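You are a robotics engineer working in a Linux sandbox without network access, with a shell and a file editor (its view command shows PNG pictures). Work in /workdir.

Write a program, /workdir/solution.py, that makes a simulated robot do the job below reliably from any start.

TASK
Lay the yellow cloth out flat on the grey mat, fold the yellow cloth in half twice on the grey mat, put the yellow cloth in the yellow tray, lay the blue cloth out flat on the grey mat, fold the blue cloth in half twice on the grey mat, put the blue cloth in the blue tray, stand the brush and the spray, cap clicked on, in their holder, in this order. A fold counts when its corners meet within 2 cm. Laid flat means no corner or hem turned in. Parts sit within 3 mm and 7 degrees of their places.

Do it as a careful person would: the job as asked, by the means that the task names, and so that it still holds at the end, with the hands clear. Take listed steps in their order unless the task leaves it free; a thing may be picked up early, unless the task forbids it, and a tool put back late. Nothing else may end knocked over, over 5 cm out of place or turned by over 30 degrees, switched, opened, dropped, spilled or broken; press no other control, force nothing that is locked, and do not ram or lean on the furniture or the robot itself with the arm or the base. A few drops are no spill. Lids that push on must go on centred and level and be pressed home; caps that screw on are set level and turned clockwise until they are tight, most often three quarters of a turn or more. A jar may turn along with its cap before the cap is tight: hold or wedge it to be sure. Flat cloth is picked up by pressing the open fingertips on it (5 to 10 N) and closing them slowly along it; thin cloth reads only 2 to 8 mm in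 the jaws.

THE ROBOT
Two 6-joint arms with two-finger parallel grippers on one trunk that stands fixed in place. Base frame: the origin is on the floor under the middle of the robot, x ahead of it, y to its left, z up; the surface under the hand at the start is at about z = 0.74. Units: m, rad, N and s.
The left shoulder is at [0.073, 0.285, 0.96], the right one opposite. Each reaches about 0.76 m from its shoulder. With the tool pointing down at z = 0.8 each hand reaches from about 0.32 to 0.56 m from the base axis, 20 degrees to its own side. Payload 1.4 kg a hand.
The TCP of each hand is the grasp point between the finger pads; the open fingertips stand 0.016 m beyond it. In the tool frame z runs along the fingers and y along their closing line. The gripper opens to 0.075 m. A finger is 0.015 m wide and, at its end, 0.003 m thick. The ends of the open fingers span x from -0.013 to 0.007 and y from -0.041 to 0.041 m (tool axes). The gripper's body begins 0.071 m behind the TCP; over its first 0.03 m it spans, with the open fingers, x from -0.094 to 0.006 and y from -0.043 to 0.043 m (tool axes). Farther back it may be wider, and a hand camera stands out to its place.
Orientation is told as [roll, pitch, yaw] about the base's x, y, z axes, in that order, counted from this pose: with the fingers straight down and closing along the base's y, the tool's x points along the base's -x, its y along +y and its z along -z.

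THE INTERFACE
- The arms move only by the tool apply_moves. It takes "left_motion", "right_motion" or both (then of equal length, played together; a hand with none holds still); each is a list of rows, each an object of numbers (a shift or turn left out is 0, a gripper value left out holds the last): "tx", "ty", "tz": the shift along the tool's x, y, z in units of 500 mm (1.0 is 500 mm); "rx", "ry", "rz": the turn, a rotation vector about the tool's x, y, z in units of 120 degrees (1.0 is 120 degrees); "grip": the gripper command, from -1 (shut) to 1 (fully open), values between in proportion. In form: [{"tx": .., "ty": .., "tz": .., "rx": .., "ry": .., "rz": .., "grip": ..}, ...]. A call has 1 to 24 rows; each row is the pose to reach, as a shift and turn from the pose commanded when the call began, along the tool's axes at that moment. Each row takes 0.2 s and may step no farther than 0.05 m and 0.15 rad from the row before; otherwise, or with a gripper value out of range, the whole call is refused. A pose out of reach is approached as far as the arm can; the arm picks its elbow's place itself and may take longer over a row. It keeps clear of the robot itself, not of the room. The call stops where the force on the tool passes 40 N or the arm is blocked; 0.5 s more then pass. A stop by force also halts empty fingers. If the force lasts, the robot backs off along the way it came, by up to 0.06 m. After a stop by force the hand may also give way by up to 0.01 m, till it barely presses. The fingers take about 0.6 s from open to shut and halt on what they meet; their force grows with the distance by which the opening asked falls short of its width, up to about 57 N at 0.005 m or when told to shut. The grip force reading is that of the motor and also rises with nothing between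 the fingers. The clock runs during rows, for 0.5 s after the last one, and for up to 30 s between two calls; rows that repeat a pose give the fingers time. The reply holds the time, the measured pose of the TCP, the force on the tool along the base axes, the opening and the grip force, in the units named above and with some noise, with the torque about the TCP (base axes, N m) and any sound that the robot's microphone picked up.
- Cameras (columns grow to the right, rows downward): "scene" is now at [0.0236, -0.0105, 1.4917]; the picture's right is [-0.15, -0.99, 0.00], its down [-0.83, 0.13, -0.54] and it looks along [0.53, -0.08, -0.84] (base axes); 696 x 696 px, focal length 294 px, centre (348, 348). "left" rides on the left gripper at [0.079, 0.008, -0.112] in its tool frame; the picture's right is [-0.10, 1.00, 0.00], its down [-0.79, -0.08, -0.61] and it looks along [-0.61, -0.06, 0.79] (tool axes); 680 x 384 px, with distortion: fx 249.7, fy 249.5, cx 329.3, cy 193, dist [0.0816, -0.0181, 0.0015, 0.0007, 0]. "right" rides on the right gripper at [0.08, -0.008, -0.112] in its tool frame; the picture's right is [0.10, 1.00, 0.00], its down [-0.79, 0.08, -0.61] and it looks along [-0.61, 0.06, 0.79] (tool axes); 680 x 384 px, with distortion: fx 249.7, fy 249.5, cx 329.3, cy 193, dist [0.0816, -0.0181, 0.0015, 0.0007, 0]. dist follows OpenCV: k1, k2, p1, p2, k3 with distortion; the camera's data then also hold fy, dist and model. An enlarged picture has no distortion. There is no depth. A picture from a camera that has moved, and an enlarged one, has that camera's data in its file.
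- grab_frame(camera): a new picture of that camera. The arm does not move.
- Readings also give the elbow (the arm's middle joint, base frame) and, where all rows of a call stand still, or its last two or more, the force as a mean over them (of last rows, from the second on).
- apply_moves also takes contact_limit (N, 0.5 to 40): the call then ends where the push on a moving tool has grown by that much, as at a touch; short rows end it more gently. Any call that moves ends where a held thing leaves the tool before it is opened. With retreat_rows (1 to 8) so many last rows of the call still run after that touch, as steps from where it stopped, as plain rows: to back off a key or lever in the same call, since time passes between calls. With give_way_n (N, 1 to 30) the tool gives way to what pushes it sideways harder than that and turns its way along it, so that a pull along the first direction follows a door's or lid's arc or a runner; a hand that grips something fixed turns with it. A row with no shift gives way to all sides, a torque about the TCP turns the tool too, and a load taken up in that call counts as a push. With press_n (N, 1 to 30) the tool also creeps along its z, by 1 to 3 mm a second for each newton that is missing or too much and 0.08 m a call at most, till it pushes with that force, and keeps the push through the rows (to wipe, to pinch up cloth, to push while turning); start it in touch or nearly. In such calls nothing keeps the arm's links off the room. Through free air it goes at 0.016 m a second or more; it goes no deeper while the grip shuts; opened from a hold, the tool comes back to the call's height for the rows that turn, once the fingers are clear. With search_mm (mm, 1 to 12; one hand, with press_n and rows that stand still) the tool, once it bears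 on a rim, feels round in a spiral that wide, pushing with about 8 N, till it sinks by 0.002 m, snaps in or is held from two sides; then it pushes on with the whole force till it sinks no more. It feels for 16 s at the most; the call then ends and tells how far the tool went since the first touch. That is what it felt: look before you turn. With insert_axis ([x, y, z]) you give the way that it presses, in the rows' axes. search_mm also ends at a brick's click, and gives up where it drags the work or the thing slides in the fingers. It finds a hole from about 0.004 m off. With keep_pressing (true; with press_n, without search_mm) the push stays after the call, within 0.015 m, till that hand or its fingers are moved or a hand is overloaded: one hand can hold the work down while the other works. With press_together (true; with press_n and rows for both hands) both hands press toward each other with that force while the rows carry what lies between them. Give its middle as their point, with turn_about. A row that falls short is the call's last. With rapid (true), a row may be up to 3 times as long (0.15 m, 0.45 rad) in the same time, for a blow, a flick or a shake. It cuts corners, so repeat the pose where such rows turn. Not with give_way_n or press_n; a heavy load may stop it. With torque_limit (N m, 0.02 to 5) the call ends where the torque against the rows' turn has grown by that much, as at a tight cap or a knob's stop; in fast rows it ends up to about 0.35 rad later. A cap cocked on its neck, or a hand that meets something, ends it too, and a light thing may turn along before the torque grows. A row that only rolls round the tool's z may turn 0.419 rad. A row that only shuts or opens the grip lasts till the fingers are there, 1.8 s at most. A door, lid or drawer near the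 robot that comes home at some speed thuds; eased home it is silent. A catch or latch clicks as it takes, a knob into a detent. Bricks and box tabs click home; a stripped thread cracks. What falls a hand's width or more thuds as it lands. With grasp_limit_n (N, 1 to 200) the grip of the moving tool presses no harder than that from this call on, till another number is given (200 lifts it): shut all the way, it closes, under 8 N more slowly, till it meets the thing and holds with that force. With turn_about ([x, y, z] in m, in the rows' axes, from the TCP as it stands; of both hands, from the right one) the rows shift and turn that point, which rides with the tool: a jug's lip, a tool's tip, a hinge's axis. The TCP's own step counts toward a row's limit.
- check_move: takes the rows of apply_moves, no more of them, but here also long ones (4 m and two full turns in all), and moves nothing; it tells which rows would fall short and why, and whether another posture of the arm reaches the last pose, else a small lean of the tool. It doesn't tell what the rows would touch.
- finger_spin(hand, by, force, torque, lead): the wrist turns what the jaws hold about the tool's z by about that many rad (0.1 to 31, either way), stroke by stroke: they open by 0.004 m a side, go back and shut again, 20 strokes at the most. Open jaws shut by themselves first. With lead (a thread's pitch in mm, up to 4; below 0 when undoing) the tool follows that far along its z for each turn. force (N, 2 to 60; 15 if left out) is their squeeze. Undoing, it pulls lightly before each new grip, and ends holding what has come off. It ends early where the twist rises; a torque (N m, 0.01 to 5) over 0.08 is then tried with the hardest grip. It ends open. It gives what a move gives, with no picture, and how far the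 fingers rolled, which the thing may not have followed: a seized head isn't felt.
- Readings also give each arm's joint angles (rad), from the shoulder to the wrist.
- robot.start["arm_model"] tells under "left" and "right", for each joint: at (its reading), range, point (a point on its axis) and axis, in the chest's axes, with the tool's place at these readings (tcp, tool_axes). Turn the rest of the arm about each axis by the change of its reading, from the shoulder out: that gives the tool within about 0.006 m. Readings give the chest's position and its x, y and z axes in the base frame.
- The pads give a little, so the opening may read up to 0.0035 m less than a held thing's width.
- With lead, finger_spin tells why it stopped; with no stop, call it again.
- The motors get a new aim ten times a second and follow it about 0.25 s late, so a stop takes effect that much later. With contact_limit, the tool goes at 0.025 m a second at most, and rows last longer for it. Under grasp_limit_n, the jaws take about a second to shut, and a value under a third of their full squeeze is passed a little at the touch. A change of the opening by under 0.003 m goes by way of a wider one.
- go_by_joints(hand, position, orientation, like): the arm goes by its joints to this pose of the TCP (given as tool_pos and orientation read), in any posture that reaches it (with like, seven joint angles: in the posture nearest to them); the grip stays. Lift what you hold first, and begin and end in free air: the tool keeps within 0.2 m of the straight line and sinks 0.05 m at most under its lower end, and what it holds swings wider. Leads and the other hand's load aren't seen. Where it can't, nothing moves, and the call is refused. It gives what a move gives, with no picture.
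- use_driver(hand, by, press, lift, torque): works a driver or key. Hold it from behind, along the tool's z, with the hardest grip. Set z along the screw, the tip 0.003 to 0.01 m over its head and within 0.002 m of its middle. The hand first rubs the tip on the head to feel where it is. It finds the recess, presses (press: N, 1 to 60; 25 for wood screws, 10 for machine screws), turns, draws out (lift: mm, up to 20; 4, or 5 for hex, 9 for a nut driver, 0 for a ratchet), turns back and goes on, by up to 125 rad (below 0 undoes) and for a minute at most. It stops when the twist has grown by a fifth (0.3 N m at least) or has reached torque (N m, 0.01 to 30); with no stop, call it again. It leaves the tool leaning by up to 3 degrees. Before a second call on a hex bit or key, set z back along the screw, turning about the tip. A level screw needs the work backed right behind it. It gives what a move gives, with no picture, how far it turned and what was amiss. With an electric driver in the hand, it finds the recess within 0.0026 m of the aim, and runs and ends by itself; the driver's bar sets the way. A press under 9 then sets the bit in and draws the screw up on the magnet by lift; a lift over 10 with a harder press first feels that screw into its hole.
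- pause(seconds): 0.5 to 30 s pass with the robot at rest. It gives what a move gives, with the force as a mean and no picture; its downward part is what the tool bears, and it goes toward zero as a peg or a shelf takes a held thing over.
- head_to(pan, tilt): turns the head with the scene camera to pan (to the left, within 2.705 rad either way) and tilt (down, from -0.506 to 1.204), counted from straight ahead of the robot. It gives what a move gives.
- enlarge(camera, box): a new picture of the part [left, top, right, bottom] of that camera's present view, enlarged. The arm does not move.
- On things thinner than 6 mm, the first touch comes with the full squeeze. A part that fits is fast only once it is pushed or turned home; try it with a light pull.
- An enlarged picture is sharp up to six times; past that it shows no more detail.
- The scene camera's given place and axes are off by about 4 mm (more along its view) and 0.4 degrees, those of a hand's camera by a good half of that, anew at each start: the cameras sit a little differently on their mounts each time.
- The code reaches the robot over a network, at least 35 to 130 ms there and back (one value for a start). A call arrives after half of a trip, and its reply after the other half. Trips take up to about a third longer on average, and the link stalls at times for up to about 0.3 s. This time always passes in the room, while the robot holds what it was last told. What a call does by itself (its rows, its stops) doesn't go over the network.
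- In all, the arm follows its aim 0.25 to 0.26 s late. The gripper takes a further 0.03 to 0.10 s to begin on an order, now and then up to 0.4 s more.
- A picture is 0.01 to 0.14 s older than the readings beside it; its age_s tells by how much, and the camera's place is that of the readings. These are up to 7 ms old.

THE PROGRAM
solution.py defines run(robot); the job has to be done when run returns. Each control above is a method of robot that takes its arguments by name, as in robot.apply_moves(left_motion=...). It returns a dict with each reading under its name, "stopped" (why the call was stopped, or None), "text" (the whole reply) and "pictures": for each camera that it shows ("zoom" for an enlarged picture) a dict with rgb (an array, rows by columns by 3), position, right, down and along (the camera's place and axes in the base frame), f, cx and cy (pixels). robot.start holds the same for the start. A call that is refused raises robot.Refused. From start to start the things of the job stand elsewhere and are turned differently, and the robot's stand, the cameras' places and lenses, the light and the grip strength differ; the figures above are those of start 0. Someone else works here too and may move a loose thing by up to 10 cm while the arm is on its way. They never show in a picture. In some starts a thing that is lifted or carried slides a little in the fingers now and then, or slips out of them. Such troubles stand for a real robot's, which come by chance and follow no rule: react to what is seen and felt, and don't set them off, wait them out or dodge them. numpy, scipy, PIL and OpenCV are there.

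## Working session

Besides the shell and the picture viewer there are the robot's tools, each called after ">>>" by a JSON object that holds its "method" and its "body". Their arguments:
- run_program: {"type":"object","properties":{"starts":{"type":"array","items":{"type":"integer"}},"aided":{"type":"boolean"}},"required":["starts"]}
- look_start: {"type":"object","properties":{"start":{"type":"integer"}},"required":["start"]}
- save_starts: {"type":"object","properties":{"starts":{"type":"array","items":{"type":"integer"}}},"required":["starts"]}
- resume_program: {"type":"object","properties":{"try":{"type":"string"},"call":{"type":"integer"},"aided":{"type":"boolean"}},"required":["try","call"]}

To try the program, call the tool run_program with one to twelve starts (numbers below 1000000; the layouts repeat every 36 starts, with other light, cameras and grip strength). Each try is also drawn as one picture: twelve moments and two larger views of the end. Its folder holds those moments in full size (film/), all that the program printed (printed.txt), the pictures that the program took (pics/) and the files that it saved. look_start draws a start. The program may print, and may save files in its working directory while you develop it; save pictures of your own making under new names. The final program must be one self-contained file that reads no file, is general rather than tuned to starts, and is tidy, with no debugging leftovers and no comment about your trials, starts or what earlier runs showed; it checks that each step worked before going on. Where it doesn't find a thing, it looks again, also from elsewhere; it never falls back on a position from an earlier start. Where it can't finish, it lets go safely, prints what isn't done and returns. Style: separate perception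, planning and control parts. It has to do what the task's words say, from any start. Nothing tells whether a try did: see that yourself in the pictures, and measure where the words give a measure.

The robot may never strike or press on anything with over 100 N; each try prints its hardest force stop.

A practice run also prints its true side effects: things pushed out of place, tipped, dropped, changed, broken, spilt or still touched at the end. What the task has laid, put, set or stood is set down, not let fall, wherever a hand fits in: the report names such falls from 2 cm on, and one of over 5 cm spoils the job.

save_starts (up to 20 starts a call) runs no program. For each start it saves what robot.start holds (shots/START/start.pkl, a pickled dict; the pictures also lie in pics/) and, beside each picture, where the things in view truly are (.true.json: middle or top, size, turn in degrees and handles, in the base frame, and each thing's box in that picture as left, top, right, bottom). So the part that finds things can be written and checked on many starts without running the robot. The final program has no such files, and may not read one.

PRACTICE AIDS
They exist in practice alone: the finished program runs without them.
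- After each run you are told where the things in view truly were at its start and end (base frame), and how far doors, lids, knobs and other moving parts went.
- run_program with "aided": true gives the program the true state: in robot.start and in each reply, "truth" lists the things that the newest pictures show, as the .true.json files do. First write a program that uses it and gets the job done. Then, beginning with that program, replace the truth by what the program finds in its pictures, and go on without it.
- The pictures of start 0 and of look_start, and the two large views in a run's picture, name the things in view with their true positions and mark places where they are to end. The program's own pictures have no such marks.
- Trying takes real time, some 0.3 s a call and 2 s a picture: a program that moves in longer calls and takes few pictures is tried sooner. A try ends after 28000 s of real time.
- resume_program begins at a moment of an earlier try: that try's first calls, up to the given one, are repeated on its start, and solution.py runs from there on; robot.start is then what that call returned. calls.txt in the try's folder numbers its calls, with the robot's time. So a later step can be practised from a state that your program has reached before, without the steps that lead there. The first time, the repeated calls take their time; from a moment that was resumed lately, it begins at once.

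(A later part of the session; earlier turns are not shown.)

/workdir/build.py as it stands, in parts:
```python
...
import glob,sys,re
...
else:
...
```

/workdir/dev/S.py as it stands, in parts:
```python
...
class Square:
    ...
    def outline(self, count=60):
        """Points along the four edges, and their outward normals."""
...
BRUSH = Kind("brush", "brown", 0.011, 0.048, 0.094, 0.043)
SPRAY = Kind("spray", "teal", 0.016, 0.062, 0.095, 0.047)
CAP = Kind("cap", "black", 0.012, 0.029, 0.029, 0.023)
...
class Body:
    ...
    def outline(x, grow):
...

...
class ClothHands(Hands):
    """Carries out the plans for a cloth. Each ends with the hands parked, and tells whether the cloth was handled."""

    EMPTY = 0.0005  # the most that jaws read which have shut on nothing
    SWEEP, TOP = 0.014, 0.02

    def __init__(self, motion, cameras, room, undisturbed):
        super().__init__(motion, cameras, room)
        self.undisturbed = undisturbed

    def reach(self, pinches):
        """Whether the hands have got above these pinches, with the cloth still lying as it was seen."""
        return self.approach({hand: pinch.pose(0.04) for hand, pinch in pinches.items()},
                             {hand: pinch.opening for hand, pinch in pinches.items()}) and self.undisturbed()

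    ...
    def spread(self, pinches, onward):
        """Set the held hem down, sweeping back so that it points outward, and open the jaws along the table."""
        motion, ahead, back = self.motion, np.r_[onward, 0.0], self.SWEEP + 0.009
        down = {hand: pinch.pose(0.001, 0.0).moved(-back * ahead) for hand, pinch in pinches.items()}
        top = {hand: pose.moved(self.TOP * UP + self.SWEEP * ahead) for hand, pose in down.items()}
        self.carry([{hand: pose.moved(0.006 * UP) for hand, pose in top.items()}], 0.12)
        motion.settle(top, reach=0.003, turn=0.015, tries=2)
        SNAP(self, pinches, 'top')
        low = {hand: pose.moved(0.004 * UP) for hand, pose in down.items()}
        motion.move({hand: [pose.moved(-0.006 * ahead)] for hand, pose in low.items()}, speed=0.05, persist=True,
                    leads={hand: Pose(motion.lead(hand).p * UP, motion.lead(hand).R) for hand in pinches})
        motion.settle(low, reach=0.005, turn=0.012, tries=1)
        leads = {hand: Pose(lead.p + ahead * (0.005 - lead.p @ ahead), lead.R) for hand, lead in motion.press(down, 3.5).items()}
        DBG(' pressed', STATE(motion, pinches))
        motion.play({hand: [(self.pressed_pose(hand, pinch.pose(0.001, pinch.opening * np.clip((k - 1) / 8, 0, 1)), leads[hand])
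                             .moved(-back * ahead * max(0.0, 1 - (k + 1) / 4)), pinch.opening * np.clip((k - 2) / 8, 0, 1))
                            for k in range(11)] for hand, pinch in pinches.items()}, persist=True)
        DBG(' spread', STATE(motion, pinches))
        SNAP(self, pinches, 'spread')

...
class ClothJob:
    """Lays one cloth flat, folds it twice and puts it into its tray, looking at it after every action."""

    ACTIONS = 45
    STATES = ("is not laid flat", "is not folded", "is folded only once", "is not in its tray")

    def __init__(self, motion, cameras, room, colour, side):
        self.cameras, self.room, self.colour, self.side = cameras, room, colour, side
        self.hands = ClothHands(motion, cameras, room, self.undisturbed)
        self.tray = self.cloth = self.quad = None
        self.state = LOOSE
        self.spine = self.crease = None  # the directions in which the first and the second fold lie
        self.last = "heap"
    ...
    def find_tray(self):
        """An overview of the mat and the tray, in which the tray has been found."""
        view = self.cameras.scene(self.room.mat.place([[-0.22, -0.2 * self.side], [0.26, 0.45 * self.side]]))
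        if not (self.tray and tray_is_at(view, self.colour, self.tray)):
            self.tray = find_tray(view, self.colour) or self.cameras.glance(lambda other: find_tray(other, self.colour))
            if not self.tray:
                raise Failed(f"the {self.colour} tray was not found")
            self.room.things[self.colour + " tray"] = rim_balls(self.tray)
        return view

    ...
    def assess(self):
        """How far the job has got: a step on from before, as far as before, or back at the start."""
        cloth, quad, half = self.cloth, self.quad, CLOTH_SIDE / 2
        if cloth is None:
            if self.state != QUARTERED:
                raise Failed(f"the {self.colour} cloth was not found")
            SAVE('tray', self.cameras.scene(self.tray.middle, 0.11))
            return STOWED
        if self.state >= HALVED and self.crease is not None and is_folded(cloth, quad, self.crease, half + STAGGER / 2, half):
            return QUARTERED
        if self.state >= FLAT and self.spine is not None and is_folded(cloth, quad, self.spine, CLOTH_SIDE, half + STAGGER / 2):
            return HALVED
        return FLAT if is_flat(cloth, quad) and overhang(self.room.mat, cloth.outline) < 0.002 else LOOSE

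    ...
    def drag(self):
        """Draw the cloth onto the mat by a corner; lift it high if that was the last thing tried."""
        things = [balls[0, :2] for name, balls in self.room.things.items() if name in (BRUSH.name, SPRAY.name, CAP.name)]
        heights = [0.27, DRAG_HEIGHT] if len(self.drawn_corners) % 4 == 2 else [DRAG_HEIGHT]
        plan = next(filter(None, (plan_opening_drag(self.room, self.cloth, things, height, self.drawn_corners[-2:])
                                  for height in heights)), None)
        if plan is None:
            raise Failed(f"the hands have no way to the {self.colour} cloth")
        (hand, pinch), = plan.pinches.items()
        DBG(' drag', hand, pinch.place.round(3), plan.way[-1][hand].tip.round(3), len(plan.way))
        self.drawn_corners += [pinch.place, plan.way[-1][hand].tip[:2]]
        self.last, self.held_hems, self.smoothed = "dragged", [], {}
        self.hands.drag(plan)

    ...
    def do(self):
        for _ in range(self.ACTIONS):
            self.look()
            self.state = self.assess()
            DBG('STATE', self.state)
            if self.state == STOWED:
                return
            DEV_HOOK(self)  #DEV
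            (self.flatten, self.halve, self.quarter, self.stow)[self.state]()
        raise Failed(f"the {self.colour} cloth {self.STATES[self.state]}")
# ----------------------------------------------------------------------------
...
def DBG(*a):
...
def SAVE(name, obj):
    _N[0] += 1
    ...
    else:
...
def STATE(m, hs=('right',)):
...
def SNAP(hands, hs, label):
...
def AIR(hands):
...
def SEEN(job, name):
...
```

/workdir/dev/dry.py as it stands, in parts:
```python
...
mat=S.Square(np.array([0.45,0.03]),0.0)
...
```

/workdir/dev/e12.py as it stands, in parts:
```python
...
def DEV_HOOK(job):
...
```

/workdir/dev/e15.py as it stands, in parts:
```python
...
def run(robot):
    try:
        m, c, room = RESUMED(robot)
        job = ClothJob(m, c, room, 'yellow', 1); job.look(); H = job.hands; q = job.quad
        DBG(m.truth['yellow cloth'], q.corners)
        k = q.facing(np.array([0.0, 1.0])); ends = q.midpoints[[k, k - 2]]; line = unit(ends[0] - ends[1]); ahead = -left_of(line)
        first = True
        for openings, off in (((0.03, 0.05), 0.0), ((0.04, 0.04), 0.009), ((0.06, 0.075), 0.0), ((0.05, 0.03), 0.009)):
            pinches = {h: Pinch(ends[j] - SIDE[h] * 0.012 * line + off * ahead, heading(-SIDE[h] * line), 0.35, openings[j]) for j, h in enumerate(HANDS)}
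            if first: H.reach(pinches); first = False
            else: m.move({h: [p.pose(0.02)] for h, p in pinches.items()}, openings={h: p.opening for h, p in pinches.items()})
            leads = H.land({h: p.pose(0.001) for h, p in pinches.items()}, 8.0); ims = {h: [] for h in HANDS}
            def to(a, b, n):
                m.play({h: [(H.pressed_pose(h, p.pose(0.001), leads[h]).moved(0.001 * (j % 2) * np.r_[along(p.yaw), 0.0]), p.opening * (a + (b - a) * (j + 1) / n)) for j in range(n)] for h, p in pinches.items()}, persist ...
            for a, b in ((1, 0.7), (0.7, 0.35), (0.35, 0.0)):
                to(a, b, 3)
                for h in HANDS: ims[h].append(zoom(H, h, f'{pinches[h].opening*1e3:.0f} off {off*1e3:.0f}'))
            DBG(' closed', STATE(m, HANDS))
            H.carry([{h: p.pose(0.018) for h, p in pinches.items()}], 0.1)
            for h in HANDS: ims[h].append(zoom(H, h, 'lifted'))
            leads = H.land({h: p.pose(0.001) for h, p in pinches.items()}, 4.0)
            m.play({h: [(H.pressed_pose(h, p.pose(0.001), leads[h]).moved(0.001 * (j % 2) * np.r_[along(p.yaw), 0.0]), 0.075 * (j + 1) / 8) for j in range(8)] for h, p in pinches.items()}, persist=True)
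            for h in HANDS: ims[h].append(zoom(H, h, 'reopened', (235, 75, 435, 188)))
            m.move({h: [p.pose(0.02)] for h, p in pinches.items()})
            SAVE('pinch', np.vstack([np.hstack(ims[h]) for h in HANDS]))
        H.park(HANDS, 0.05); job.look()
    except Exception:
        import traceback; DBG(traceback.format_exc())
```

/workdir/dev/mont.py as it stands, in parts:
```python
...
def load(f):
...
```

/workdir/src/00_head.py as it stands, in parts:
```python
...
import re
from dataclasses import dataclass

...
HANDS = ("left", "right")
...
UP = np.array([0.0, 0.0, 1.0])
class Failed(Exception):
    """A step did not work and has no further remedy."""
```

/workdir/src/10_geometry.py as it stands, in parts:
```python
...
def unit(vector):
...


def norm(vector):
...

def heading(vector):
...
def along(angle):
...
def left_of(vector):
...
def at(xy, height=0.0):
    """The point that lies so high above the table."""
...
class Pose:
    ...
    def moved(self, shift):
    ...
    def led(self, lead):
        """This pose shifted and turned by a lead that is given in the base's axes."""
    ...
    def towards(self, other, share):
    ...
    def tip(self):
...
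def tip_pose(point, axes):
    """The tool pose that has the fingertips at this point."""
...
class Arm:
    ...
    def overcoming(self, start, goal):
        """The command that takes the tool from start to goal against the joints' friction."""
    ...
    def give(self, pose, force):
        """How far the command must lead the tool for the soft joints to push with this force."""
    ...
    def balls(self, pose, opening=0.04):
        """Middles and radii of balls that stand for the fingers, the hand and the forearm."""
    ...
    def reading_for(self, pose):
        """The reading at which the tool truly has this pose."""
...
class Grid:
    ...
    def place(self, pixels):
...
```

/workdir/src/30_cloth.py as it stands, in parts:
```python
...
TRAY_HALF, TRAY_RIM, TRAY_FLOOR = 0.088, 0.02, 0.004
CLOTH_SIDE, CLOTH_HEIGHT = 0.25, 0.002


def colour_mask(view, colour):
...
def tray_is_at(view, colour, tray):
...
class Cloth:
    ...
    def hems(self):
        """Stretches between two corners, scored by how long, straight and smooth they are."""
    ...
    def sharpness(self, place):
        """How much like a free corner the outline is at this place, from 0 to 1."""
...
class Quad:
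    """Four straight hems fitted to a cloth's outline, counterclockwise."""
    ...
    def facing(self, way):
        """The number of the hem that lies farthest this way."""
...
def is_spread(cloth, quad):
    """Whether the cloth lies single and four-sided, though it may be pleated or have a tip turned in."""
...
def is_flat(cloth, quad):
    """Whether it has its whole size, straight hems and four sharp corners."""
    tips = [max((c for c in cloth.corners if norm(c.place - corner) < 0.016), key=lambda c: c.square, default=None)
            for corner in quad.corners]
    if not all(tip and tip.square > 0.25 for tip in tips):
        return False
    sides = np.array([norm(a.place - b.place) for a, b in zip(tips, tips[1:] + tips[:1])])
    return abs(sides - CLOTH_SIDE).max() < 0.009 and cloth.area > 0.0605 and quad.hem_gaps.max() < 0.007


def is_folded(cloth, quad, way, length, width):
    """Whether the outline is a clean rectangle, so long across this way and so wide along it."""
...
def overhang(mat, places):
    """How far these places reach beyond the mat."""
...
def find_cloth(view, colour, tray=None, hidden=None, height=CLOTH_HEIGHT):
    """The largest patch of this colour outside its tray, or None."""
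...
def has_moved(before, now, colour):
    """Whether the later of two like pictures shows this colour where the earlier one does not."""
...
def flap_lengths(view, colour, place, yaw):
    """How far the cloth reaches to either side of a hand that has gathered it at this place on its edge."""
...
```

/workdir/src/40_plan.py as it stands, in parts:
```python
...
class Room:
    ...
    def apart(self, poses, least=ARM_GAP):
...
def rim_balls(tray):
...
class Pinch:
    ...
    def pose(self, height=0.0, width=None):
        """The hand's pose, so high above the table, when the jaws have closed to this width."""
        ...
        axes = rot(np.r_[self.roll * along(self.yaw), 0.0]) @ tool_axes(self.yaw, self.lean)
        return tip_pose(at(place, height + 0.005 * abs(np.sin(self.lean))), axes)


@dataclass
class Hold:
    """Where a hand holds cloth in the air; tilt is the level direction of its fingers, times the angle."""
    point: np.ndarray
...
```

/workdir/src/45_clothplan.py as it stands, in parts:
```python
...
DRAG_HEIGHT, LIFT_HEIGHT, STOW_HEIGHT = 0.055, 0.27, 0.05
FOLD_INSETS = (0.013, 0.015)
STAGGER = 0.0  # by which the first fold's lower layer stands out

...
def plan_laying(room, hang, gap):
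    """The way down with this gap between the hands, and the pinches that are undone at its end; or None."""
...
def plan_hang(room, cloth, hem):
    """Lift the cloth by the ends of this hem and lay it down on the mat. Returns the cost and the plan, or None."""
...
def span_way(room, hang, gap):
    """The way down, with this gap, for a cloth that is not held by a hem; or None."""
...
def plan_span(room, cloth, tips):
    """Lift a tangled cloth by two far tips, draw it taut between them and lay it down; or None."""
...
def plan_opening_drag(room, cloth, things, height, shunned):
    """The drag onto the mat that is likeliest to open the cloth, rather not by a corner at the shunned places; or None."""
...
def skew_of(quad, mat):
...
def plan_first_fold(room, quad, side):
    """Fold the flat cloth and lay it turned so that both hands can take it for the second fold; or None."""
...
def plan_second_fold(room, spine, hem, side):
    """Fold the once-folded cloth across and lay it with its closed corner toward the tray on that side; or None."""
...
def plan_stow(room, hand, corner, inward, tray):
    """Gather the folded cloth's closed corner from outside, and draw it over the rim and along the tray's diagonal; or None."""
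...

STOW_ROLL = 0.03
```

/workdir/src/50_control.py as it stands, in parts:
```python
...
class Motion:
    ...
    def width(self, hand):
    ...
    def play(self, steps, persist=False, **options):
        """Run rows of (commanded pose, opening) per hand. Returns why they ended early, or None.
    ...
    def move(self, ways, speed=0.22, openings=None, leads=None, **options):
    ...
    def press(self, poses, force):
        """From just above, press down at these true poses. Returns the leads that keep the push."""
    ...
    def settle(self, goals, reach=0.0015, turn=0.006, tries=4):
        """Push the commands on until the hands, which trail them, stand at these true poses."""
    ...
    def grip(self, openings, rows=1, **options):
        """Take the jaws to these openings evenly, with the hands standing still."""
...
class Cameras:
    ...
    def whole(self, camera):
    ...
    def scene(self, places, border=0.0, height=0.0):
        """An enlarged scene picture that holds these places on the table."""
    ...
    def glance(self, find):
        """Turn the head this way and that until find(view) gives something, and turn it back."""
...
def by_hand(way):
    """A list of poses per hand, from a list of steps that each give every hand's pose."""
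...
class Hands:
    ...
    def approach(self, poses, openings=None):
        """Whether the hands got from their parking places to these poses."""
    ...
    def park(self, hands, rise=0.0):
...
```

```bash
cd /workdir && cat > src/70_clothhands.py <<'EOF'


# ----------------------------------------------------------------------------
# Control: pinching, carrying and smoothing cloth
# ----------------------------------------------------------------------------

class ClothHands(Hands):
    """Carries out the plans for a cloth. Each ends with the hands parked, and tells whether the cloth was handled."""

    EMPTY = 0.0005  # the most that jaws read which have shut on nothing
    SMOOTHING, TOP_LAYER, ALL_LAYERS = 4.0, 7.0, 23.0  # how hard the fingertips press
    SHUT, OPEN = np.linspace(1, 0, 10)[1:], np.linspace(0, 1, 9)[1:]
    SWEEP, TOP = 0.014, 0.02

    def __init__(self, motion, cameras, room, colour, undisturbed):
        super().__init__(motion, cameras, room)
        self.colour, self.undisturbed = colour, undisturbed

    def reach(self, pinches):
        """Whether the hands have got above these pinches, with the cloth still lying as it was seen."""
        return self.approach({hand: pinch.pose(0.04) for hand, pinch in pinches.items()},
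                             {hand: pinch.opening for hand, pinch in pinches.items()}) and self.undisturbed()

    def land(self, poses, force):
        above = {hand: pose.moved(0.008 * UP) for hand, pose in poses.items()}
        self.motion.move(by_hand([above]), speed=0.15)
        self.motion.settle(above, reach=0.002, turn=0.008, tries=2)
        leads = self.motion.press(poses, force)
        DBG(' landed', force, STATE(self.motion, poses), 'miss', [((self.motion.pose(h).tip - p.tip)[:2] * 1e3).round(1).tolist() for h, p in poses.items()])
        return leads

    def pressed_pose(self, hand, pose, lead):
        return self.motion.arms[hand].reading_for(pose).led(lead)

    def stroke(self, pinches, leads, floor, shares):
        """Take the pressed jaws through these shares of their opening. The hand trembles, so that the rows keep their pace."""
        early = np.clip(shares + (shares[1] - shares[0]) / 2, 0, 1)
        self.motion.play({hand: [(self.pressed_pose(hand, pinch.pose(floor, pinch.opening * early[k]), leads[hand])
                                  .moved(0.001 * (k % 2) * np.r_[along(pinch.yaw), 0.0]), pinch.opening * share)
                                 for k, share in enumerate(shares)] for hand, pinch in pinches.items()}, persist=True)

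    def pinch(self, pinches, force=TOP_LAYER, floor=0.001, is_good=lambda hand: True):
        """Whether each hand has got hold of the cloth. One that has not smooths it out again, and tries harder."""
        if not self.reach(pinches):
            return False
        missed, leads = pinches, {}
        for more in (0.0, 4.0, 8.0):
            leads.update(self.land({hand: pinch.pose(floor) for hand, pinch in missed.items()}, force + more))
            SNAP(self, missed, 'landed')
            self.stroke(missed, leads, floor, self.SHUT)
            DBG(' closed', STATE(self.motion, missed))
            SNAP(self, missed, 'closed')
            missed = {hand: pinch for hand, pinch in missed.items() if self.motion.width(hand) < self.EMPTY or not is_good(hand)}
            if not missed:
                return True
            self.stroke(missed if more < 8.0 else pinches, leads, floor, self.OPEN)
        return False

    def has_all_layers(self, hand, pinch):
        """Whether the cloth has been drawn in from both sides of the hand, with no layer left lying."""
        view = self.cameras.whole(hand)
        flaps = flap_lengths(view, self.colour, pinch.place, pinch.yaw)
        DBG(' flaps', hand, (flaps * 1e3).round(), pinch.place.round(4).tolist(), round(pinch.yaw, 3))
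        SAVE('flaps', view)
        return flaps.sum() < CLOTH_SIDE - pinch.opening / 2

    def carry(self, way, speed):
        self.motion.move(by_hand(way), speed=speed, persist=True)
        DBG(' carried', STATE(self.motion, way[0]))

    def gap(self):
        return norm(self.motion.pose("left").tip - self.motion.pose("right").tip)

    def let_go(self, poses, opening):
        self.motion.settle(poses, reach=0.004, turn=0.05, tries=1)
        SNAP(self, poses, 'down')
        self.motion.grip(dict.fromkeys(poses, opening))

    def spread(self, pinches, onward):
        """Set the held hem down, sweeping back so that it points outward, and open the jaws along the table."""
        motion, ahead, back = self.motion, np.r_[onward, 0.0], self.SWEEP + 0.009
        down = {hand: pinch.pose(0.001, 0.0).moved(-back * ahead) for hand, pinch in pinches.items()}
        top = {hand: pose.moved(self.TOP * UP + self.SWEEP * ahead) for hand, pose in down.items()}
        self.carry([{hand: pose.moved(0.006 * UP) for hand, pose in top.items()}], 0.12)
        motion.settle(top, reach=0.003, turn=0.015, tries=2)
        SNAP(self, pinches, 'top')
        low = {hand: pose.moved(0.004 * UP) for hand, pose in down.items()}
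        motion.move({hand: [pose.moved(-0.006 * ahead)] for hand, pose in low.items()}, speed=0.05, persist=True,
                    leads={hand: Pose(motion.lead(hand).p * UP, motion.lead(hand).R) for hand in pinches})
        motion.settle(low, reach=0.005, turn=0.012, tries=1)
        leads = {hand: Pose(lead.p + ahead * (0.005 - lead.p @ ahead), lead.R)
                 for hand, lead in motion.press(down, self.SMOOTHING).items()}
        DBG(' pressed', STATE(motion, pinches))
        motion.play({hand: [(self.pressed_pose(hand, pinch.pose(0.001, pinch.opening * np.clip((k - 1) / 8, 0, 1)), leads[hand])
                             .moved(-back * ahead * max(0.0, 1 - (k + 1) / 4)), pinch.opening * np.clip((k - 2) / 8, 0, 1))
                            for k in range(11)] for hand, pinch in pinches.items()}, persist=True)
        DBG(' spread', STATE(motion, pinches))
        SNAP(self, pinches, 'spread')

    def hang(self, plan):
        held = self.pinch(plan.pinches)
        if held:
            self.carry(plan.way, 0.18)
            gap = min(plan.gap + 0.004, self.gap() - 0.002)
            DBG(' gap', round(gap, 3), round(plan.gap, 3))
            AIR(self)
            way, pinches = plan_laying(self.room, plan, gap) or plan_laying(self.room, plan, plan.gap)
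            self.carry(way, 0.16)
            self.spread(pinches, plan.onward)
        self.park(plan.pinches, 0.05)
        return held

    def span(self, plan):
        held = self.pinch(plan.pinches)
        if held:
            self.carry(plan.way, 0.18)
            for gap in np.arange(plan.gap + 0.025, 0.34, 0.025):
                way = span_way(self.room, plan, gap)
                if way:
                    self.carry(way[:1], 0.15)
                if not way or self.gap() < gap - 0.012:
                    break
            DBG(' gap', round(self.gap(), 3), round(plan.gap, 3))
            AIR(self)
            way = next(filter(None, (span_way(self.room, plan, gap) for gap in np.linspace(self.gap(), plan.gap, 3))))
            self.carry(way, 0.16)
            self.let_go(way[-1], 0.025)
        self.park(plan.pinches, 0.05)
        return held

    def lift(self, pinches):
        """Raise the pinched cloth a little, set it down again and smooth it out."""
        held = self.pinch(pinches)
        if held:
            self.carry([{hand: pinch.pose(0.024, 0.0) for hand, pinch in pinches.items()}], 0.08)
            SNAP(self, pinches, 'raised')
            leads = self.land({hand: pinch.pose(0.001, 0.0) for hand, pinch in pinches.items()}, self.SMOOTHING)
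            self.stroke({hand: pinch.widened(0.004) for hand, pinch in pinches.items()}, leads, 0.001, self.OPEN)
            SNAP(self, pinches, 'reopened')
        self.park(pinches, 0.05)
        return held

    def drag(self, plan, speed=0.15, floor=0.001):
        held = self.pinch(plan.pinches, floor=floor)
        if held:
            self.carry(plan.way, speed)
            self.let_go(plan.way[-1], 0.025)
        self.park(plan.pinches, 0.05)
        return held

    def fold(self, plan, doubled):
        if doubled:
            held = self.pinch(plan.pinches, self.ALL_LAYERS, 0.002, lambda hand: self.has_all_layers(hand, plan.pinches[hand]))
        else:
            held = self.pinch(plan.pinches)
        if held:
            self.carry(plan.way[:2], 0.11)  #DEV
            SNAP(self, plan.pinches, 'lifted')
            AIR(self)
            plan.way = plan.way[2:]  #DEV
            self.carry(plan.way[:-1], 0.11)
            self.let_go(plan.way[-2], 0.018)
            self.motion.move(by_hand(plan.way[-1:]), speed=0.06, leads={hand: self.motion.lead(hand) for hand in HANDS}, persist=True)
            SNAP(self, plan.pinches, 'free')
        self.park(plan.pinches, 0.05)
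        return held

    def slide(self, plan):
        motion, reached = self.motion, self.reach(plan.pinches)
        if reached:
            poses = {hand: pinch.pose(0.001) for hand, pinch in plan.pinches.items()}
            self.land(poses, self.SMOOTHING)
            rows, count = {}, 4 + int(max(map(norm, plan.shifts.values())) / 0.008)
            for hand, pose in poses.items():
                arm, shift, start = motion.arms[hand], np.r_[plan.shifts[hand], 0.0], motion.command[hand]
                end = arm.overcoming(arm.reading_for(pose), arm.reading_for(pose.moved(shift)))
                end = end.led(arm.give(pose, self.SMOOTHING * (0.8 * unit(shift) - 1.5 * UP))) if shift.any() else start
                rows[hand] = [(start.towards(end, min(1.0, (k + 1) / count)), 0.0) for k in range(count + 1)]
            motion.play(rows, persist=True)
            DBG(' slid', STATE(motion, poses), [((motion.pose(h).tip - p.tip)[:2] * 1e3).round().tolist() for h, p in poses.items()], [(d * 1e3).round().tolist() for d in plan.shifts.values()])
            motion.move({hand: [motion.pose(hand).moved(0.012 * UP)] for hand in poses}, speed=0.1, persist=True)
        self.park(plan.pinches, 0.04)
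        return reached
EOF
cat > src/80_clothjob.py <<'EOF'


# ----------------------------------------------------------------------------
# The job: one cloth
# ----------------------------------------------------------------------------

LOOSE, FLAT, HALVED, QUARTERED, STOWED = range(5)


class ClothJob:
    """Lays one cloth flat, folds it twice and puts it into its tray, looking at it after every action."""

    ACTIONS = 60
    STATES = ("is not laid flat", "is not folded", "is folded only once", "is not in its tray")
    GOOD_HEM, POOR_HEM = 0.4, -0.6

    def __init__(self, motion, cameras, room, colour, side):
        self.cameras, self.room, self.colour, self.side = cameras, room, colour, side
        self.hands = ClothHands(motion, cameras, room, colour, self.undisturbed)
        self.overview = self.tray = self.cloth = self.quad = None
        self.state = LOOSE
        self.spine = self.crease = None  # the directions in which the first and the second fold lie
        self.held = np.zeros(2)  # the direction of the edge last held, the longer the less it is worth holding again
        self.layings = []  # the ways in which the cloth has been laid down since it was last spread
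        self.tried = Counter()  # remedies since it was last laid down
        self.drawn_corners = []
        self.last = "heap"  #DEV

    def survey(self):
        return self.cameras.scene(self.room.mat.place([[-0.22, -0.2 * self.side], [0.26, 0.45 * self.side]]))

    def find_tray(self):
        self.overview = self.survey()
        if not (self.tray and tray_is_at(self.overview, self.colour, self.tray)):
            self.tray = find_tray(self.overview, self.colour) or self.cameras.glance(lambda view: find_tray(view, self.colour))
            if not self.tray:
                raise Failed(f"the {self.colour} tray was not found")
            self.room.things[self.colour + " tray"] = rim_balls(self.tray)

    def look(self):
        self.find_tray()
        cloth = find_cloth(self.overview, self.colour, self.tray)
        if cloth is None and self.state != QUARTERED:
            cloth = self.cameras.glance(lambda view: find_cloth(view, self.colour, self.tray))
        self.cloth = cloth and (find_cloth(self.cameras.scene(cloth.outline[::10], 0.02, 0.02), self.colour, self.tray) or cloth)
        self.quad = self.cloth and Quad(self.cloth)
        SEEN(self, self.last)  #DEV

    def undisturbed(self):
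        now = self.survey()
        if has_moved(self.overview, now, self.colour): DBG(' DISTURBED'); SAVE('before', self.overview); SAVE('moved', now)  #DEV
        return not has_moved(self.overview, now, self.colour)

    def assess(self):
        """How far the job has got: a step on from before, as far as before, or back at the start."""
        cloth, quad, half = self.cloth, self.quad, CLOTH_SIDE / 2
        if cloth is None:
            if self.state != QUARTERED:
                raise Failed(f"the {self.colour} cloth was not found")
            SAVE('tray', self.cameras.scene(self.tray.middle, 0.11))
            return STOWED
        if self.state >= HALVED and self.crease is not None and is_folded(cloth, quad, self.crease, half + STAGGER / 2, half):
            return QUARTERED
        if self.state >= FLAT and self.spine is not None and is_folded(cloth, quad, self.spine, CLOTH_SIDE, half + STAGGER / 2):
            return HALVED
        return FLAT if is_flat(cloth, quad) and overhang(self.room.mat, cloth.outline) < 0.002 else LOOSE

    def remedy(self, key, most, planner, action, *arguments):
        """Plan and do something that leaves the cloth lying, at most so many times. Returns whether it was tried."""
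        plan = self.tried[planner, key] < most and planner(self.room, self.cloth, self.quad, *arguments)
        if plan:
            self.last = planner.__name__[5:]  #DEV
            self.tried[planner, key] += 1
            action(plan)
        return bool(plan)

    def shift(self):
        return self.remedy(None, 4, plan_shift, self.hands.slide)

    def stretch(self):
        """Draw a pleat out, as long as that makes the cloth larger."""
        return self.remedy(round(self.cloth.area / 0.002), 1, plan_stretch, self.hands.slide)

    def mend_corner(self):
        """Open a corner that is rumpled or turned in."""
        quad = self.quad
        for k in np.argsort(-quad.corner_gaps):
            key = tuple(quad.corners[k] > quad.middle)
            lift, pull = (plan_corner_lift, self.hands.lift, k), (plan_corner_pull, self.hands.slide, k)
            remedies = [(1, pull), (2, lift)] if quad.corner_gaps[k] > 0.022 else [(1, lift), (1, pull), (2, lift)]
            if self.cloth.sharpness(quad.corners[k]) <= SHARP and any(self.remedy(key, most, *way) for most, way in remedies):
                return True
        return False

    def laid(self, how, held=(0.0, 0.0)):
        self.last = how  #DEV
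        self.layings.append(how)
        self.held = np.asarray(held)
        self.tried.clear()

    def hang(self, least):
        """Hang the cloth by its likeliest hem, rather another than the last times. Returns whether one is good enough."""
        def repeats(hem):
            return max(0.0, norm(self.held) + 2 * self.held @ left_of(unit(hem.ends[0] - hem.ends[1]))) / 3

        best = None
        for score, hem in sorted(((hem.score - 0.6 * repeats(hem), hem) for hem in self.cloth.hems()), key=lambda pair: -pair[0])[:5]:
            if score < least or best and -3 * score > best[0]:
                break
            cost, plan = plan_hang(self.room, self.cloth, hem) or (np.inf, None)
            DBG(' hem', hem.ends.round(3).tolist(), round(score, 2), round(cost, 2), plan and (plan.onward[0], plan.ramp))
            if plan and (best is None or cost - 3 * score < best[0]):
                best = cost - 3 * score, plan, hem
        if best:
            _, plan, hem = best
            self.laid("hang", plan.onward * (min(repeats(hem), 1.0) + 1))
            self.hands.hang(plan)
        return bool(best)

    def span(self):
        """Hang the cloth by two tips that lie far apart. Returns whether there was a way to."""
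        pairs = [(norm(a.place - b.place) + 0.04 * (a.square + b.square), (a.place, b.place))
                 for a, b in itertools.combinations(self.cloth.corners, 2) if norm(a.place - b.place) > 0.17]
        plans = (plan_span(self.room, self.cloth, tips) for _, tips in sorted(pairs, key=lambda pair: -pair[0])[:4])
        plan = next(filter(None, plans), None)
        if plan:
            self.laid("span")
            self.hands.span(plan)
        return bool(plan)

    def drag(self, height):
        """Draw the cloth onto the mat by a corner. Returns whether there was a way to."""
        things = [balls[0, :2] for name, balls in self.room.things.items() if name in (BRUSH.name, SPRAY.name, CAP.name)]
        plan = plan_opening_drag(self.room, self.cloth, things, height, self.drawn_corners[-2:])
        if plan:
            (hand, pinch), = plan.pinches.items()
            DBG(' drag', height, hand, pinch.place.round(3), plan.way[-1][hand].tip.round(3), len(plan.way))
            if self.hands.drag(plan):
                self.laid("drag")
                self.drawn_corners += [pinch.place, plan.way[-1][hand].tip[:2]]
            else:
                self.drawn_corners.append(pinch.place)
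        return bool(plan)

    def smooth(self):
        """Do the next thing for a cloth that lies spread. Returns whether there is any."""
        self.layings.clear()
        beyond = overhang(self.room.mat, self.cloth.outline)
        astray = beyond > 0.03 or beyond > 0.002 and abs(skew_of(self.quad, self.room.mat)) > 0.3
        return (astray and (self.hang(self.GOOD_HEM) or self.shift())
                or self.quad.lengths.min() < 0.243 and (self.stretch() or self.hang(self.GOOD_HEM))
                or self.mend_corner()
                or beyond >= 0.002 and is_flat(self.cloth, self.quad) and self.shift()
                or self.hang(self.POOR_HEM))

    def untangle(self):
        """Do the next thing for a cloth that lies in a heap or in several layers. Returns whether there is any."""
        if not self.drawn_corners or norm(self.cloth.middle - self.room.mat.middle) > 0.17:
            if self.drag(DRAG_HEIGHT):
                return True
        hangs = len(list(itertools.takewhile("hang".__eq__, reversed(self.layings))))
        others = [how for how in self.layings if how != "hang"]
        return (self.hang(self.POOR_HEM + 0.5 * hangs)
                or others[-1:] != ["span"] and self.span()
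                or self.drag(LIFT_HEIGHT) or self.drag(DRAG_HEIGHT) or self.span() or self.hang(-np.inf))

    def flatten(self):
        self.spine = self.crease = None
        if not (is_spread(self.cloth, self.quad) and self.smooth() or self.untangle()):
            raise Failed(f"the hands have no way to the {self.colour} cloth")

    def halve(self):
        plan = plan_first_fold(self.room, self.quad, self.side)
        if not plan:
            return self.flatten()
        DBG(' fold1', np.degrees(heading(plan.onward)).round(), {h: (p.place.round(3).tolist(), round(float(p.lean), 1)) for h, p in plan.pinches.items()})
        if self.hands.fold(plan, doubled=False):
            self.laid("fold", 3 * plan.onward)
            self.last = "fold1"  #DEV
            self.spine = plan.onward

    def quarter(self):
        k = self.quad.facing(self.spine)
        spine, hem = self.quad.midpoints[[k, k - 2]]
        plan = plan_second_fold(self.room, spine, hem, self.side)
        if not plan:
            return self.flatten()
        DBG(' fold2', np.degrees(heading(plan.onward)).round(), 'spine', spine.round(3), {h: (p.place.round(3).tolist(), round(float(p.lean), 1)) for h, p in plan.pinches.items()})
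        if self.hands.fold(plan, doubled=True):
            self.laid("fold", 3 * plan.onward)
            self.last = "fold2"  #DEV
            self.spine, self.crease = left_of(plan.onward) * np.sign(spine[1] - hem[1]), plan.onward

    def stow(self):
        k = int(np.argmax(self.quad.corners @ (self.spine + self.crease)))
        inward = self.quad.inward(k)
        corner = self.cloth.outline[(self.cloth.outline @ inward).argmin()]
        plan = plan_stow(self.room, "left" if self.side > 0 else "right", corner, inward, self.tray)
        if not plan:
            return self.flatten()
        self.last = "stowed"  #DEV
        SAVE('empty', self.cameras.scene(self.tray.middle, 0.11))
        self.hands.drag(plan, 0.1, 0.003)

    def do(self):
        for _ in range(self.ACTIONS):
            self.look()
            self.state = self.assess()
            DBG('STATE', self.state)
            if self.state == STOWED:
                return
            DEV_HOOK(self)  #DEV
            (self.flatten, self.halve, self.quarter, self.stow)[self.state]()
        raise Failed(f"the {self.colour} cloth {self.STATES[self.state]}")
EOF
python3 - <<'EOF'
import re
p='/workdir/src/00_head.py'; s=open(p).read()
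s=s.replace("from dataclasses import dataclass","from collections import Counter\nfrom dataclasses import dataclass, replace"); open(p,'w').write(s)
p='/workdir/src/40_plan.py'; s=open(p).read()
s=s.replace('''        return tip_pose(at(place, height + 0.005 * abs(np.sin(self.lean))), axes)
''','''        return tip_pose(at(place, height + 0.005 * abs(np.sin(self.lean))), axes)

    def widened(self, more):
        """This pinch opened wider, with the same place for the shut jaws."""
        return replace(self, place=self.place - self.anchor * more / 2 * left_of(along(self.yaw)), opening=self.opening + more)
'''); open(p,'w').write(s)
p='/workdir/src/45_clothplan.py'; s=open(p).read()
s=s.replace('''

STOW_ROLL = 0.03''','').replace("FOLD_INSETS = (0.013, 0.015)\n","STOW_ROLL = 0.03  # lowers the finger that slides along the mat\nFOLD_INSETS = (0.013, 0.015)\n"); open(p,'w').write(s.rstrip('\n')+'\n')
p='/workdir/src/30_cloth.py'; s=open(p).read()
s=s.replace("CLOTH_SIDE, CLOTH_HEIGHT = 0.25, 0.002\n","CLOTH_SIDE, CLOTH_HEIGHT = 0.25, 0.002\nSHARP = 0.25  # the least squareness of a free corner\n").replace("tip.square > 0.25","tip.square > SHARP"); open(p,'w').write(s)
EOF
python3 build.py dev/e12.py; cat dev/t_plan.py dev/t_stag.py dev/dry.py dev/fake.py | head -150
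```

```text
"""Plans on saved cloth views: feasibility and CPU time."""
import sys,glob,re,pickle,time,os
sys.path.insert(0,'/workdir/dev'); import S; from S import *
os.chdir('/tmp')
for f in sorted(glob.glob('/workdir/runs/021_*/d*.pk')):
    name=f.split('_')[-1][:-3]
    if name not in sys.argv[1].split(','): continue
    log=open(os.path.dirname(f)+'/log.txt').read(); mid=[float(x) for x in re.search(r'array\(\[(.*?)\]',log).group(1).split(',')]
    no=int(f.split('start')[1].split('/')[0]); col='blue' if no in (1,4,24) else 'yellow'; side=1 if col=='yellow' else -1
    mat=Square(np.array(mid),0.0); room=Room({h:Arm(h) for h in HANDS},mat); tray=Square(mat.place([0.14,0.272*side]),0.0); room.things['t']=rim_balls(tray)
    cl=find_cloth(LOAD(f),col,tray); q=Quad(cl); t=time.time(); out=[]
    if name=='heap': p=plan_opening_drag(room,cl,[],DRAG_HEIGHT,[]); out+=[p and list(p.pinches)]; p=plan_opening_drag(room,cl,[],0.27,[]); out+=[bool(p)]
    elif name=='fold1':
        k=q.facing(along(1.05*side)); p=plan_second_fold(room,q.midpoints[k],q.midpoints[k-2],side); out+=[p and (p.onward.round(1),[round(x.lean,1) for x in p.pinches.values()])]
    elif name=='fold2':
        k=int(np.argmax(q.corners@[1,side])); out+=[bool(plan_stow(room,'left',q.corners[k],q.inward(k),tray))]
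    else:
        out+=[int(shows_all_corners(cl,q)),int(is_flat(cl,q))]
        if shows_all_corners(cl,q): p=plan_stretch(room,cl,q); out+=['st',p and [(x.place-mat.middle).round(2).tolist() for x in p.pinches.values()]]
        if cl.area>0.059: p=plan_first_fold(room,q,side); out+=['f1',p and np.degrees(heading(p.onward)).round(),'sh',bool(plan_shift(room,cl,q))]
        for h in sorted(cl.hems(),key=lambda h:-h.score)[:2]: p=plan_hang(room,cl,h); out+=[round(h.score,1),p and (round(float(p[0]),1),int(p[1].onward[0]),p[1].ramp)]
    print(no,mid,f.split('/')[-1][:9],round(cl.area*1e4),*out,f'{time.time()-t:.1f}s')
import sys,glob; sys.path.insert(0,'dev')
from S import *
ims=[]
for f in sorted(glob.glob('runs/024_start*/d*_fold1.pk')):
    v=LOAD(f); col='yellow' if colour_mask(v,'yellow').sum()>colour_mask(v,'blue').sum() else 'blue'
    c=find_cloth(v,col); q=Quad(c); k=int(q.lengths.argmax()); u=unit(q.corners[(k+1)%4]-q.corners[k]); n=left_of(u)
    a,b=np.meshgrid(np.arange(-0.145,0.145,0.0005),np.arange(-0.078,0.078,0.0005))
    P=q.middle+a[...,None]*u+b[...,None]*n
    im=v.sample(v.rgb,np.dstack([P,np.full(a.shape,TABLE+0.002)])).astype(np.float32)
    g=im.max(-1); g=np.clip((g/np.median(g[100:200,100:400])-1)*400+170,0,255).astype(np.uint8)
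    g=cv2.cvtColor(g,cv2.COLOR_GRAY2BGR); cv2.putText(g,f.split('/')[1][9:]+' '+str(v.rgb.shape[:2])+' f=%d'%v.focal[0],(200,160),0,0.5,(255,0,255),1); ims.append(g)
while len(ims)%3: ims.append(ims[0]*0)
cv2.imwrite('/tmp/a.png',np.vstack([np.hstack(ims[k:k+3]) for k in range(0,len(ims),3)]))
"""Dry run of the cloth job on saved views: only catches coding errors."""
exec(open('/workdir/dev/fake.py').read())
d='/tmp/dry_start0'; os.makedirs(d,exist_ok=True); os.chdir(d); os.system(f'rm -f {d}/*')
R='/workdir/runs/021_start'
seq=iter([R+x for x in ('0/d001_heap.pk','0/d004_dragged.pk','12/d018_laid.pk','12/d022_stretched.pk','7/d007_dragged.pk','6/d011_laid.pk','15/d027_fold1.pk','7/d023_fold2.pk')])
state={'v':None}
mat=S.Square(np.array([0.45,0.03]),0.0)
def su(m,c): m.truth={}; return mat
S.set_up=su; S.Cameras.whole=lambda *a:None; S.SNAP=lambda *a:None; S.ItemJob.look=lambda s:None
S.Cameras.scene=lambda *a:state['v']
def ft(s): s.tray=S.Square(mat.place([0.14,0.272*s.side]),0.0); return state['v']
S.ClothJob.find_tray=ft; look=S.ClothJob.look
def lk(s): state['v']=S.LOAD(next(seq)); look(s)
S.ClothJob.look=lk; S.LIMIT=1000
S.run(Fake()); os.system("grep -vE '^ (landed|closed|pressed|spread|carried|top|swept|undist)' log.txt | cut -c1-200 | tail -50")
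"""Offline dry run: a perfect fake robot that replays saved scene pictures; only catches coding errors."""
import sys,os,pickle,glob,importlib.util,numpy as np
spec=importlib.util.spec_from_file_location('sol','/workdir/solution.py'); S=importlib.util.module_from_spec(spec); sys.modules['sol']=S; spec.loader.exec_module(S)
from scipy.spatial.transform import Rotation
class Fake:
    def __init__(s):
        s.P={h:S.parking_pose(h) for h in S.HANDS}; s.w=dict.fromkeys(S.HANDS,0.075); s.t=0; s.start=s.reply(); s.start['pictures']={'scene':{'f':float(sys.argv[1]) if len(sys.argv)>1 else 290.0}}
    def reply(s):
        r={'time_s':round(s.t,1),'stopped':None,'text':''}
        for h,p in s.P.items(): r.update({h+'_tool_pos':p.p,h+'_orientation':Rotation.from_matrix(p.R@S.POINTING_DOWN).as_euler('xyz'),h+'_gripper_width':max(s.w[h],0.0015),h+'_gripper_force':0,h+'_force':[0,0,0]})
        return r
    def apply_moves(s,rapid=False,**k):
        for h in S.HANDS:
            p0=s.P[h]
            for r in k.get(h+'_motion',[]):
                p=S.Pose(p0.p+p0.R@np.array([r['tx'],r['ty'],r['tz']])*0.5,p0.R@S.rot(np.array([r['rx'],r['ry'],r['rz']])*np.radians(120)))
                f=3 if rapid else 1
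                assert S.norm(p.p-s.P[h].p)<0.05*f and S.norm(S.rot_vector(p.R.T@s.P[h].R))<0.15*f,'row too long'
                s.P[h]=p; s.w[h]=(r['grip']+1)/2*0.075
        s.t+=0.5+0.2*max(len(v) for n,v in k.items() if 'motion' in n); return s.reply()
```

```bash
cd /workdir && ls shots | head -50 | tr '\n' ' '; ls shots/0 shots/0/pics; python3 -c "
import json;d=json.load(open('shots/0/pics/000_scene.true.json'));print(json.dumps(d)[:2500])"
```

```text
0 1 10 11 12 13 14 15 16 17 18 19 2 20 21 22 23 24 25 26 27 28 29 3 30 31 32 33 34 35 4 5 6 7 8 9 shots/0:
pics
start.pkl

shots/0/pics:
000_left.json
000_left.png
000_left.true.json
000_right.json
000_right.png
000_right.true.json
000_scene.json
000_scene.png
000_scene.true.json
{"time_s": 0.0, "things": [{"name": "yellow cloth", "centre": [0.34, 0.263, 0.753], "corners": [[0.404, 0.321, 0.741], [0.24, 0.305, 0.741], [0.278, 0.147, 0.741], [0.448, 0.195, 0.743]], "top_z": 0.79, "box": [194, 373, 272, 457]}, {"name": "grey mat", "top": [0.433, 0.01, 0.74], "size": [0.33, 0.33], "yaw": -90.0}, {"name": "yellow tray", "top": [0.573, 0.282, 0.744], "size": [0.17, 0.17], "yaw": -90.0}, {"name": "blue cloth", "centre": [0.4, -0.291, 0.752], "corners": [[0.379, -0.209, 0.741], [0.322, -0.205, 0.749], [0.405, -0.37, 0.742], [0.502, -0.332, 0.77]], "top_z": 0.786, "box": [398, 330, 451, 392]}, {"name": "blue tray", "top": [0.573, -0.262, 0.744], "size": [0.17, 0.17], "yaw": -90.0}, {"name": "screen spray", "centre": [0.371, -0.538, 0.786], "size": [0.032, 0.032, 0.092], "yaw": -27.0, "tilt": 0, "foot_top_z": [0.74, 0.832], "box": [502, 345, 526, 368]}, {"name": "dust brush", "centre": [0.495, -0.501, 0.787], "size": [0.026, 0.026, 0.094], "yaw": 123.0, "tilt": 0, "foot_top_z": [0.74, 0.834], "box": [476, 309, 495, 333]},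 {"name": "spray cap", "centre": [0.325, -0.314, 0.754], "size": [0.024, 0.024, 0.029], "yaw": 64.0, "tilt": 0, "foot_top_z": [0.74, 0.769], "box": [435, 380, 446, 392]}, {"name": "parcel box right front ear", "centre": [0.297, -0.701, 0.741], "handles": [[0.302, -0.678, 0.741]], "moves": "turns", "axis": [1.0, 0.0, 0.0], "pivot": [0.297, -0.73, 0.741], "now": -0.0, "shut_open": [90.0, 0.0], "box": [560, 371, 588, 386]}, {"name": "parcel box inner wall", "centre": [0.418, -0.648, 0.741], "handles": [[0.418, -0.633, 0.741]], "moves": "turns", "axis": [1.0, 0.0, 0.0], "pivot": [0.418, -0.672, 0.741], "now": -0.0, "shut_open": [90.0, 0.0], "box": [515, 320, 559, 373]}, {"name": "mended phone", "centre": [0.468, -0.565, 0.748], "size": [0.112, 0.048, 0.016], "yaw": -174.0, "tilt": 0, "foot_top_z": [0.74, 0.756], "box": [488, 318, 520, 351]}, {"name": "parcel box wall top", "centre": [0.418, -0.675, 0.741], "moves": "turns", "axis": [1.0, 0.0, 0.0], "pivot": [0.418, -0.679, 0.741], "now": -0.0, "shut_open": [90.0, 0.0], "box": [529, 320, 561, 371]}, {"name": "parcel box front wall", "centre": [0.418, -0.703, 0.741], "moves": "turns", "axis": [1.0, 0.0, 0.0], "pivot": [0.418, -0.727, 0.741], "now": -0.0, "shut_open": [90.0, 0.0], "box": [530, 317, 574, 372]}, {"name": "parcel box right side", "centre": [0.297, -0.793, 0.741], "moves": "turns", "axis": [0.0, 1.0, 0.0], "pivot": [0.321, -0.793, 0.741], "now": 0.0, "shut_open": [90.
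```

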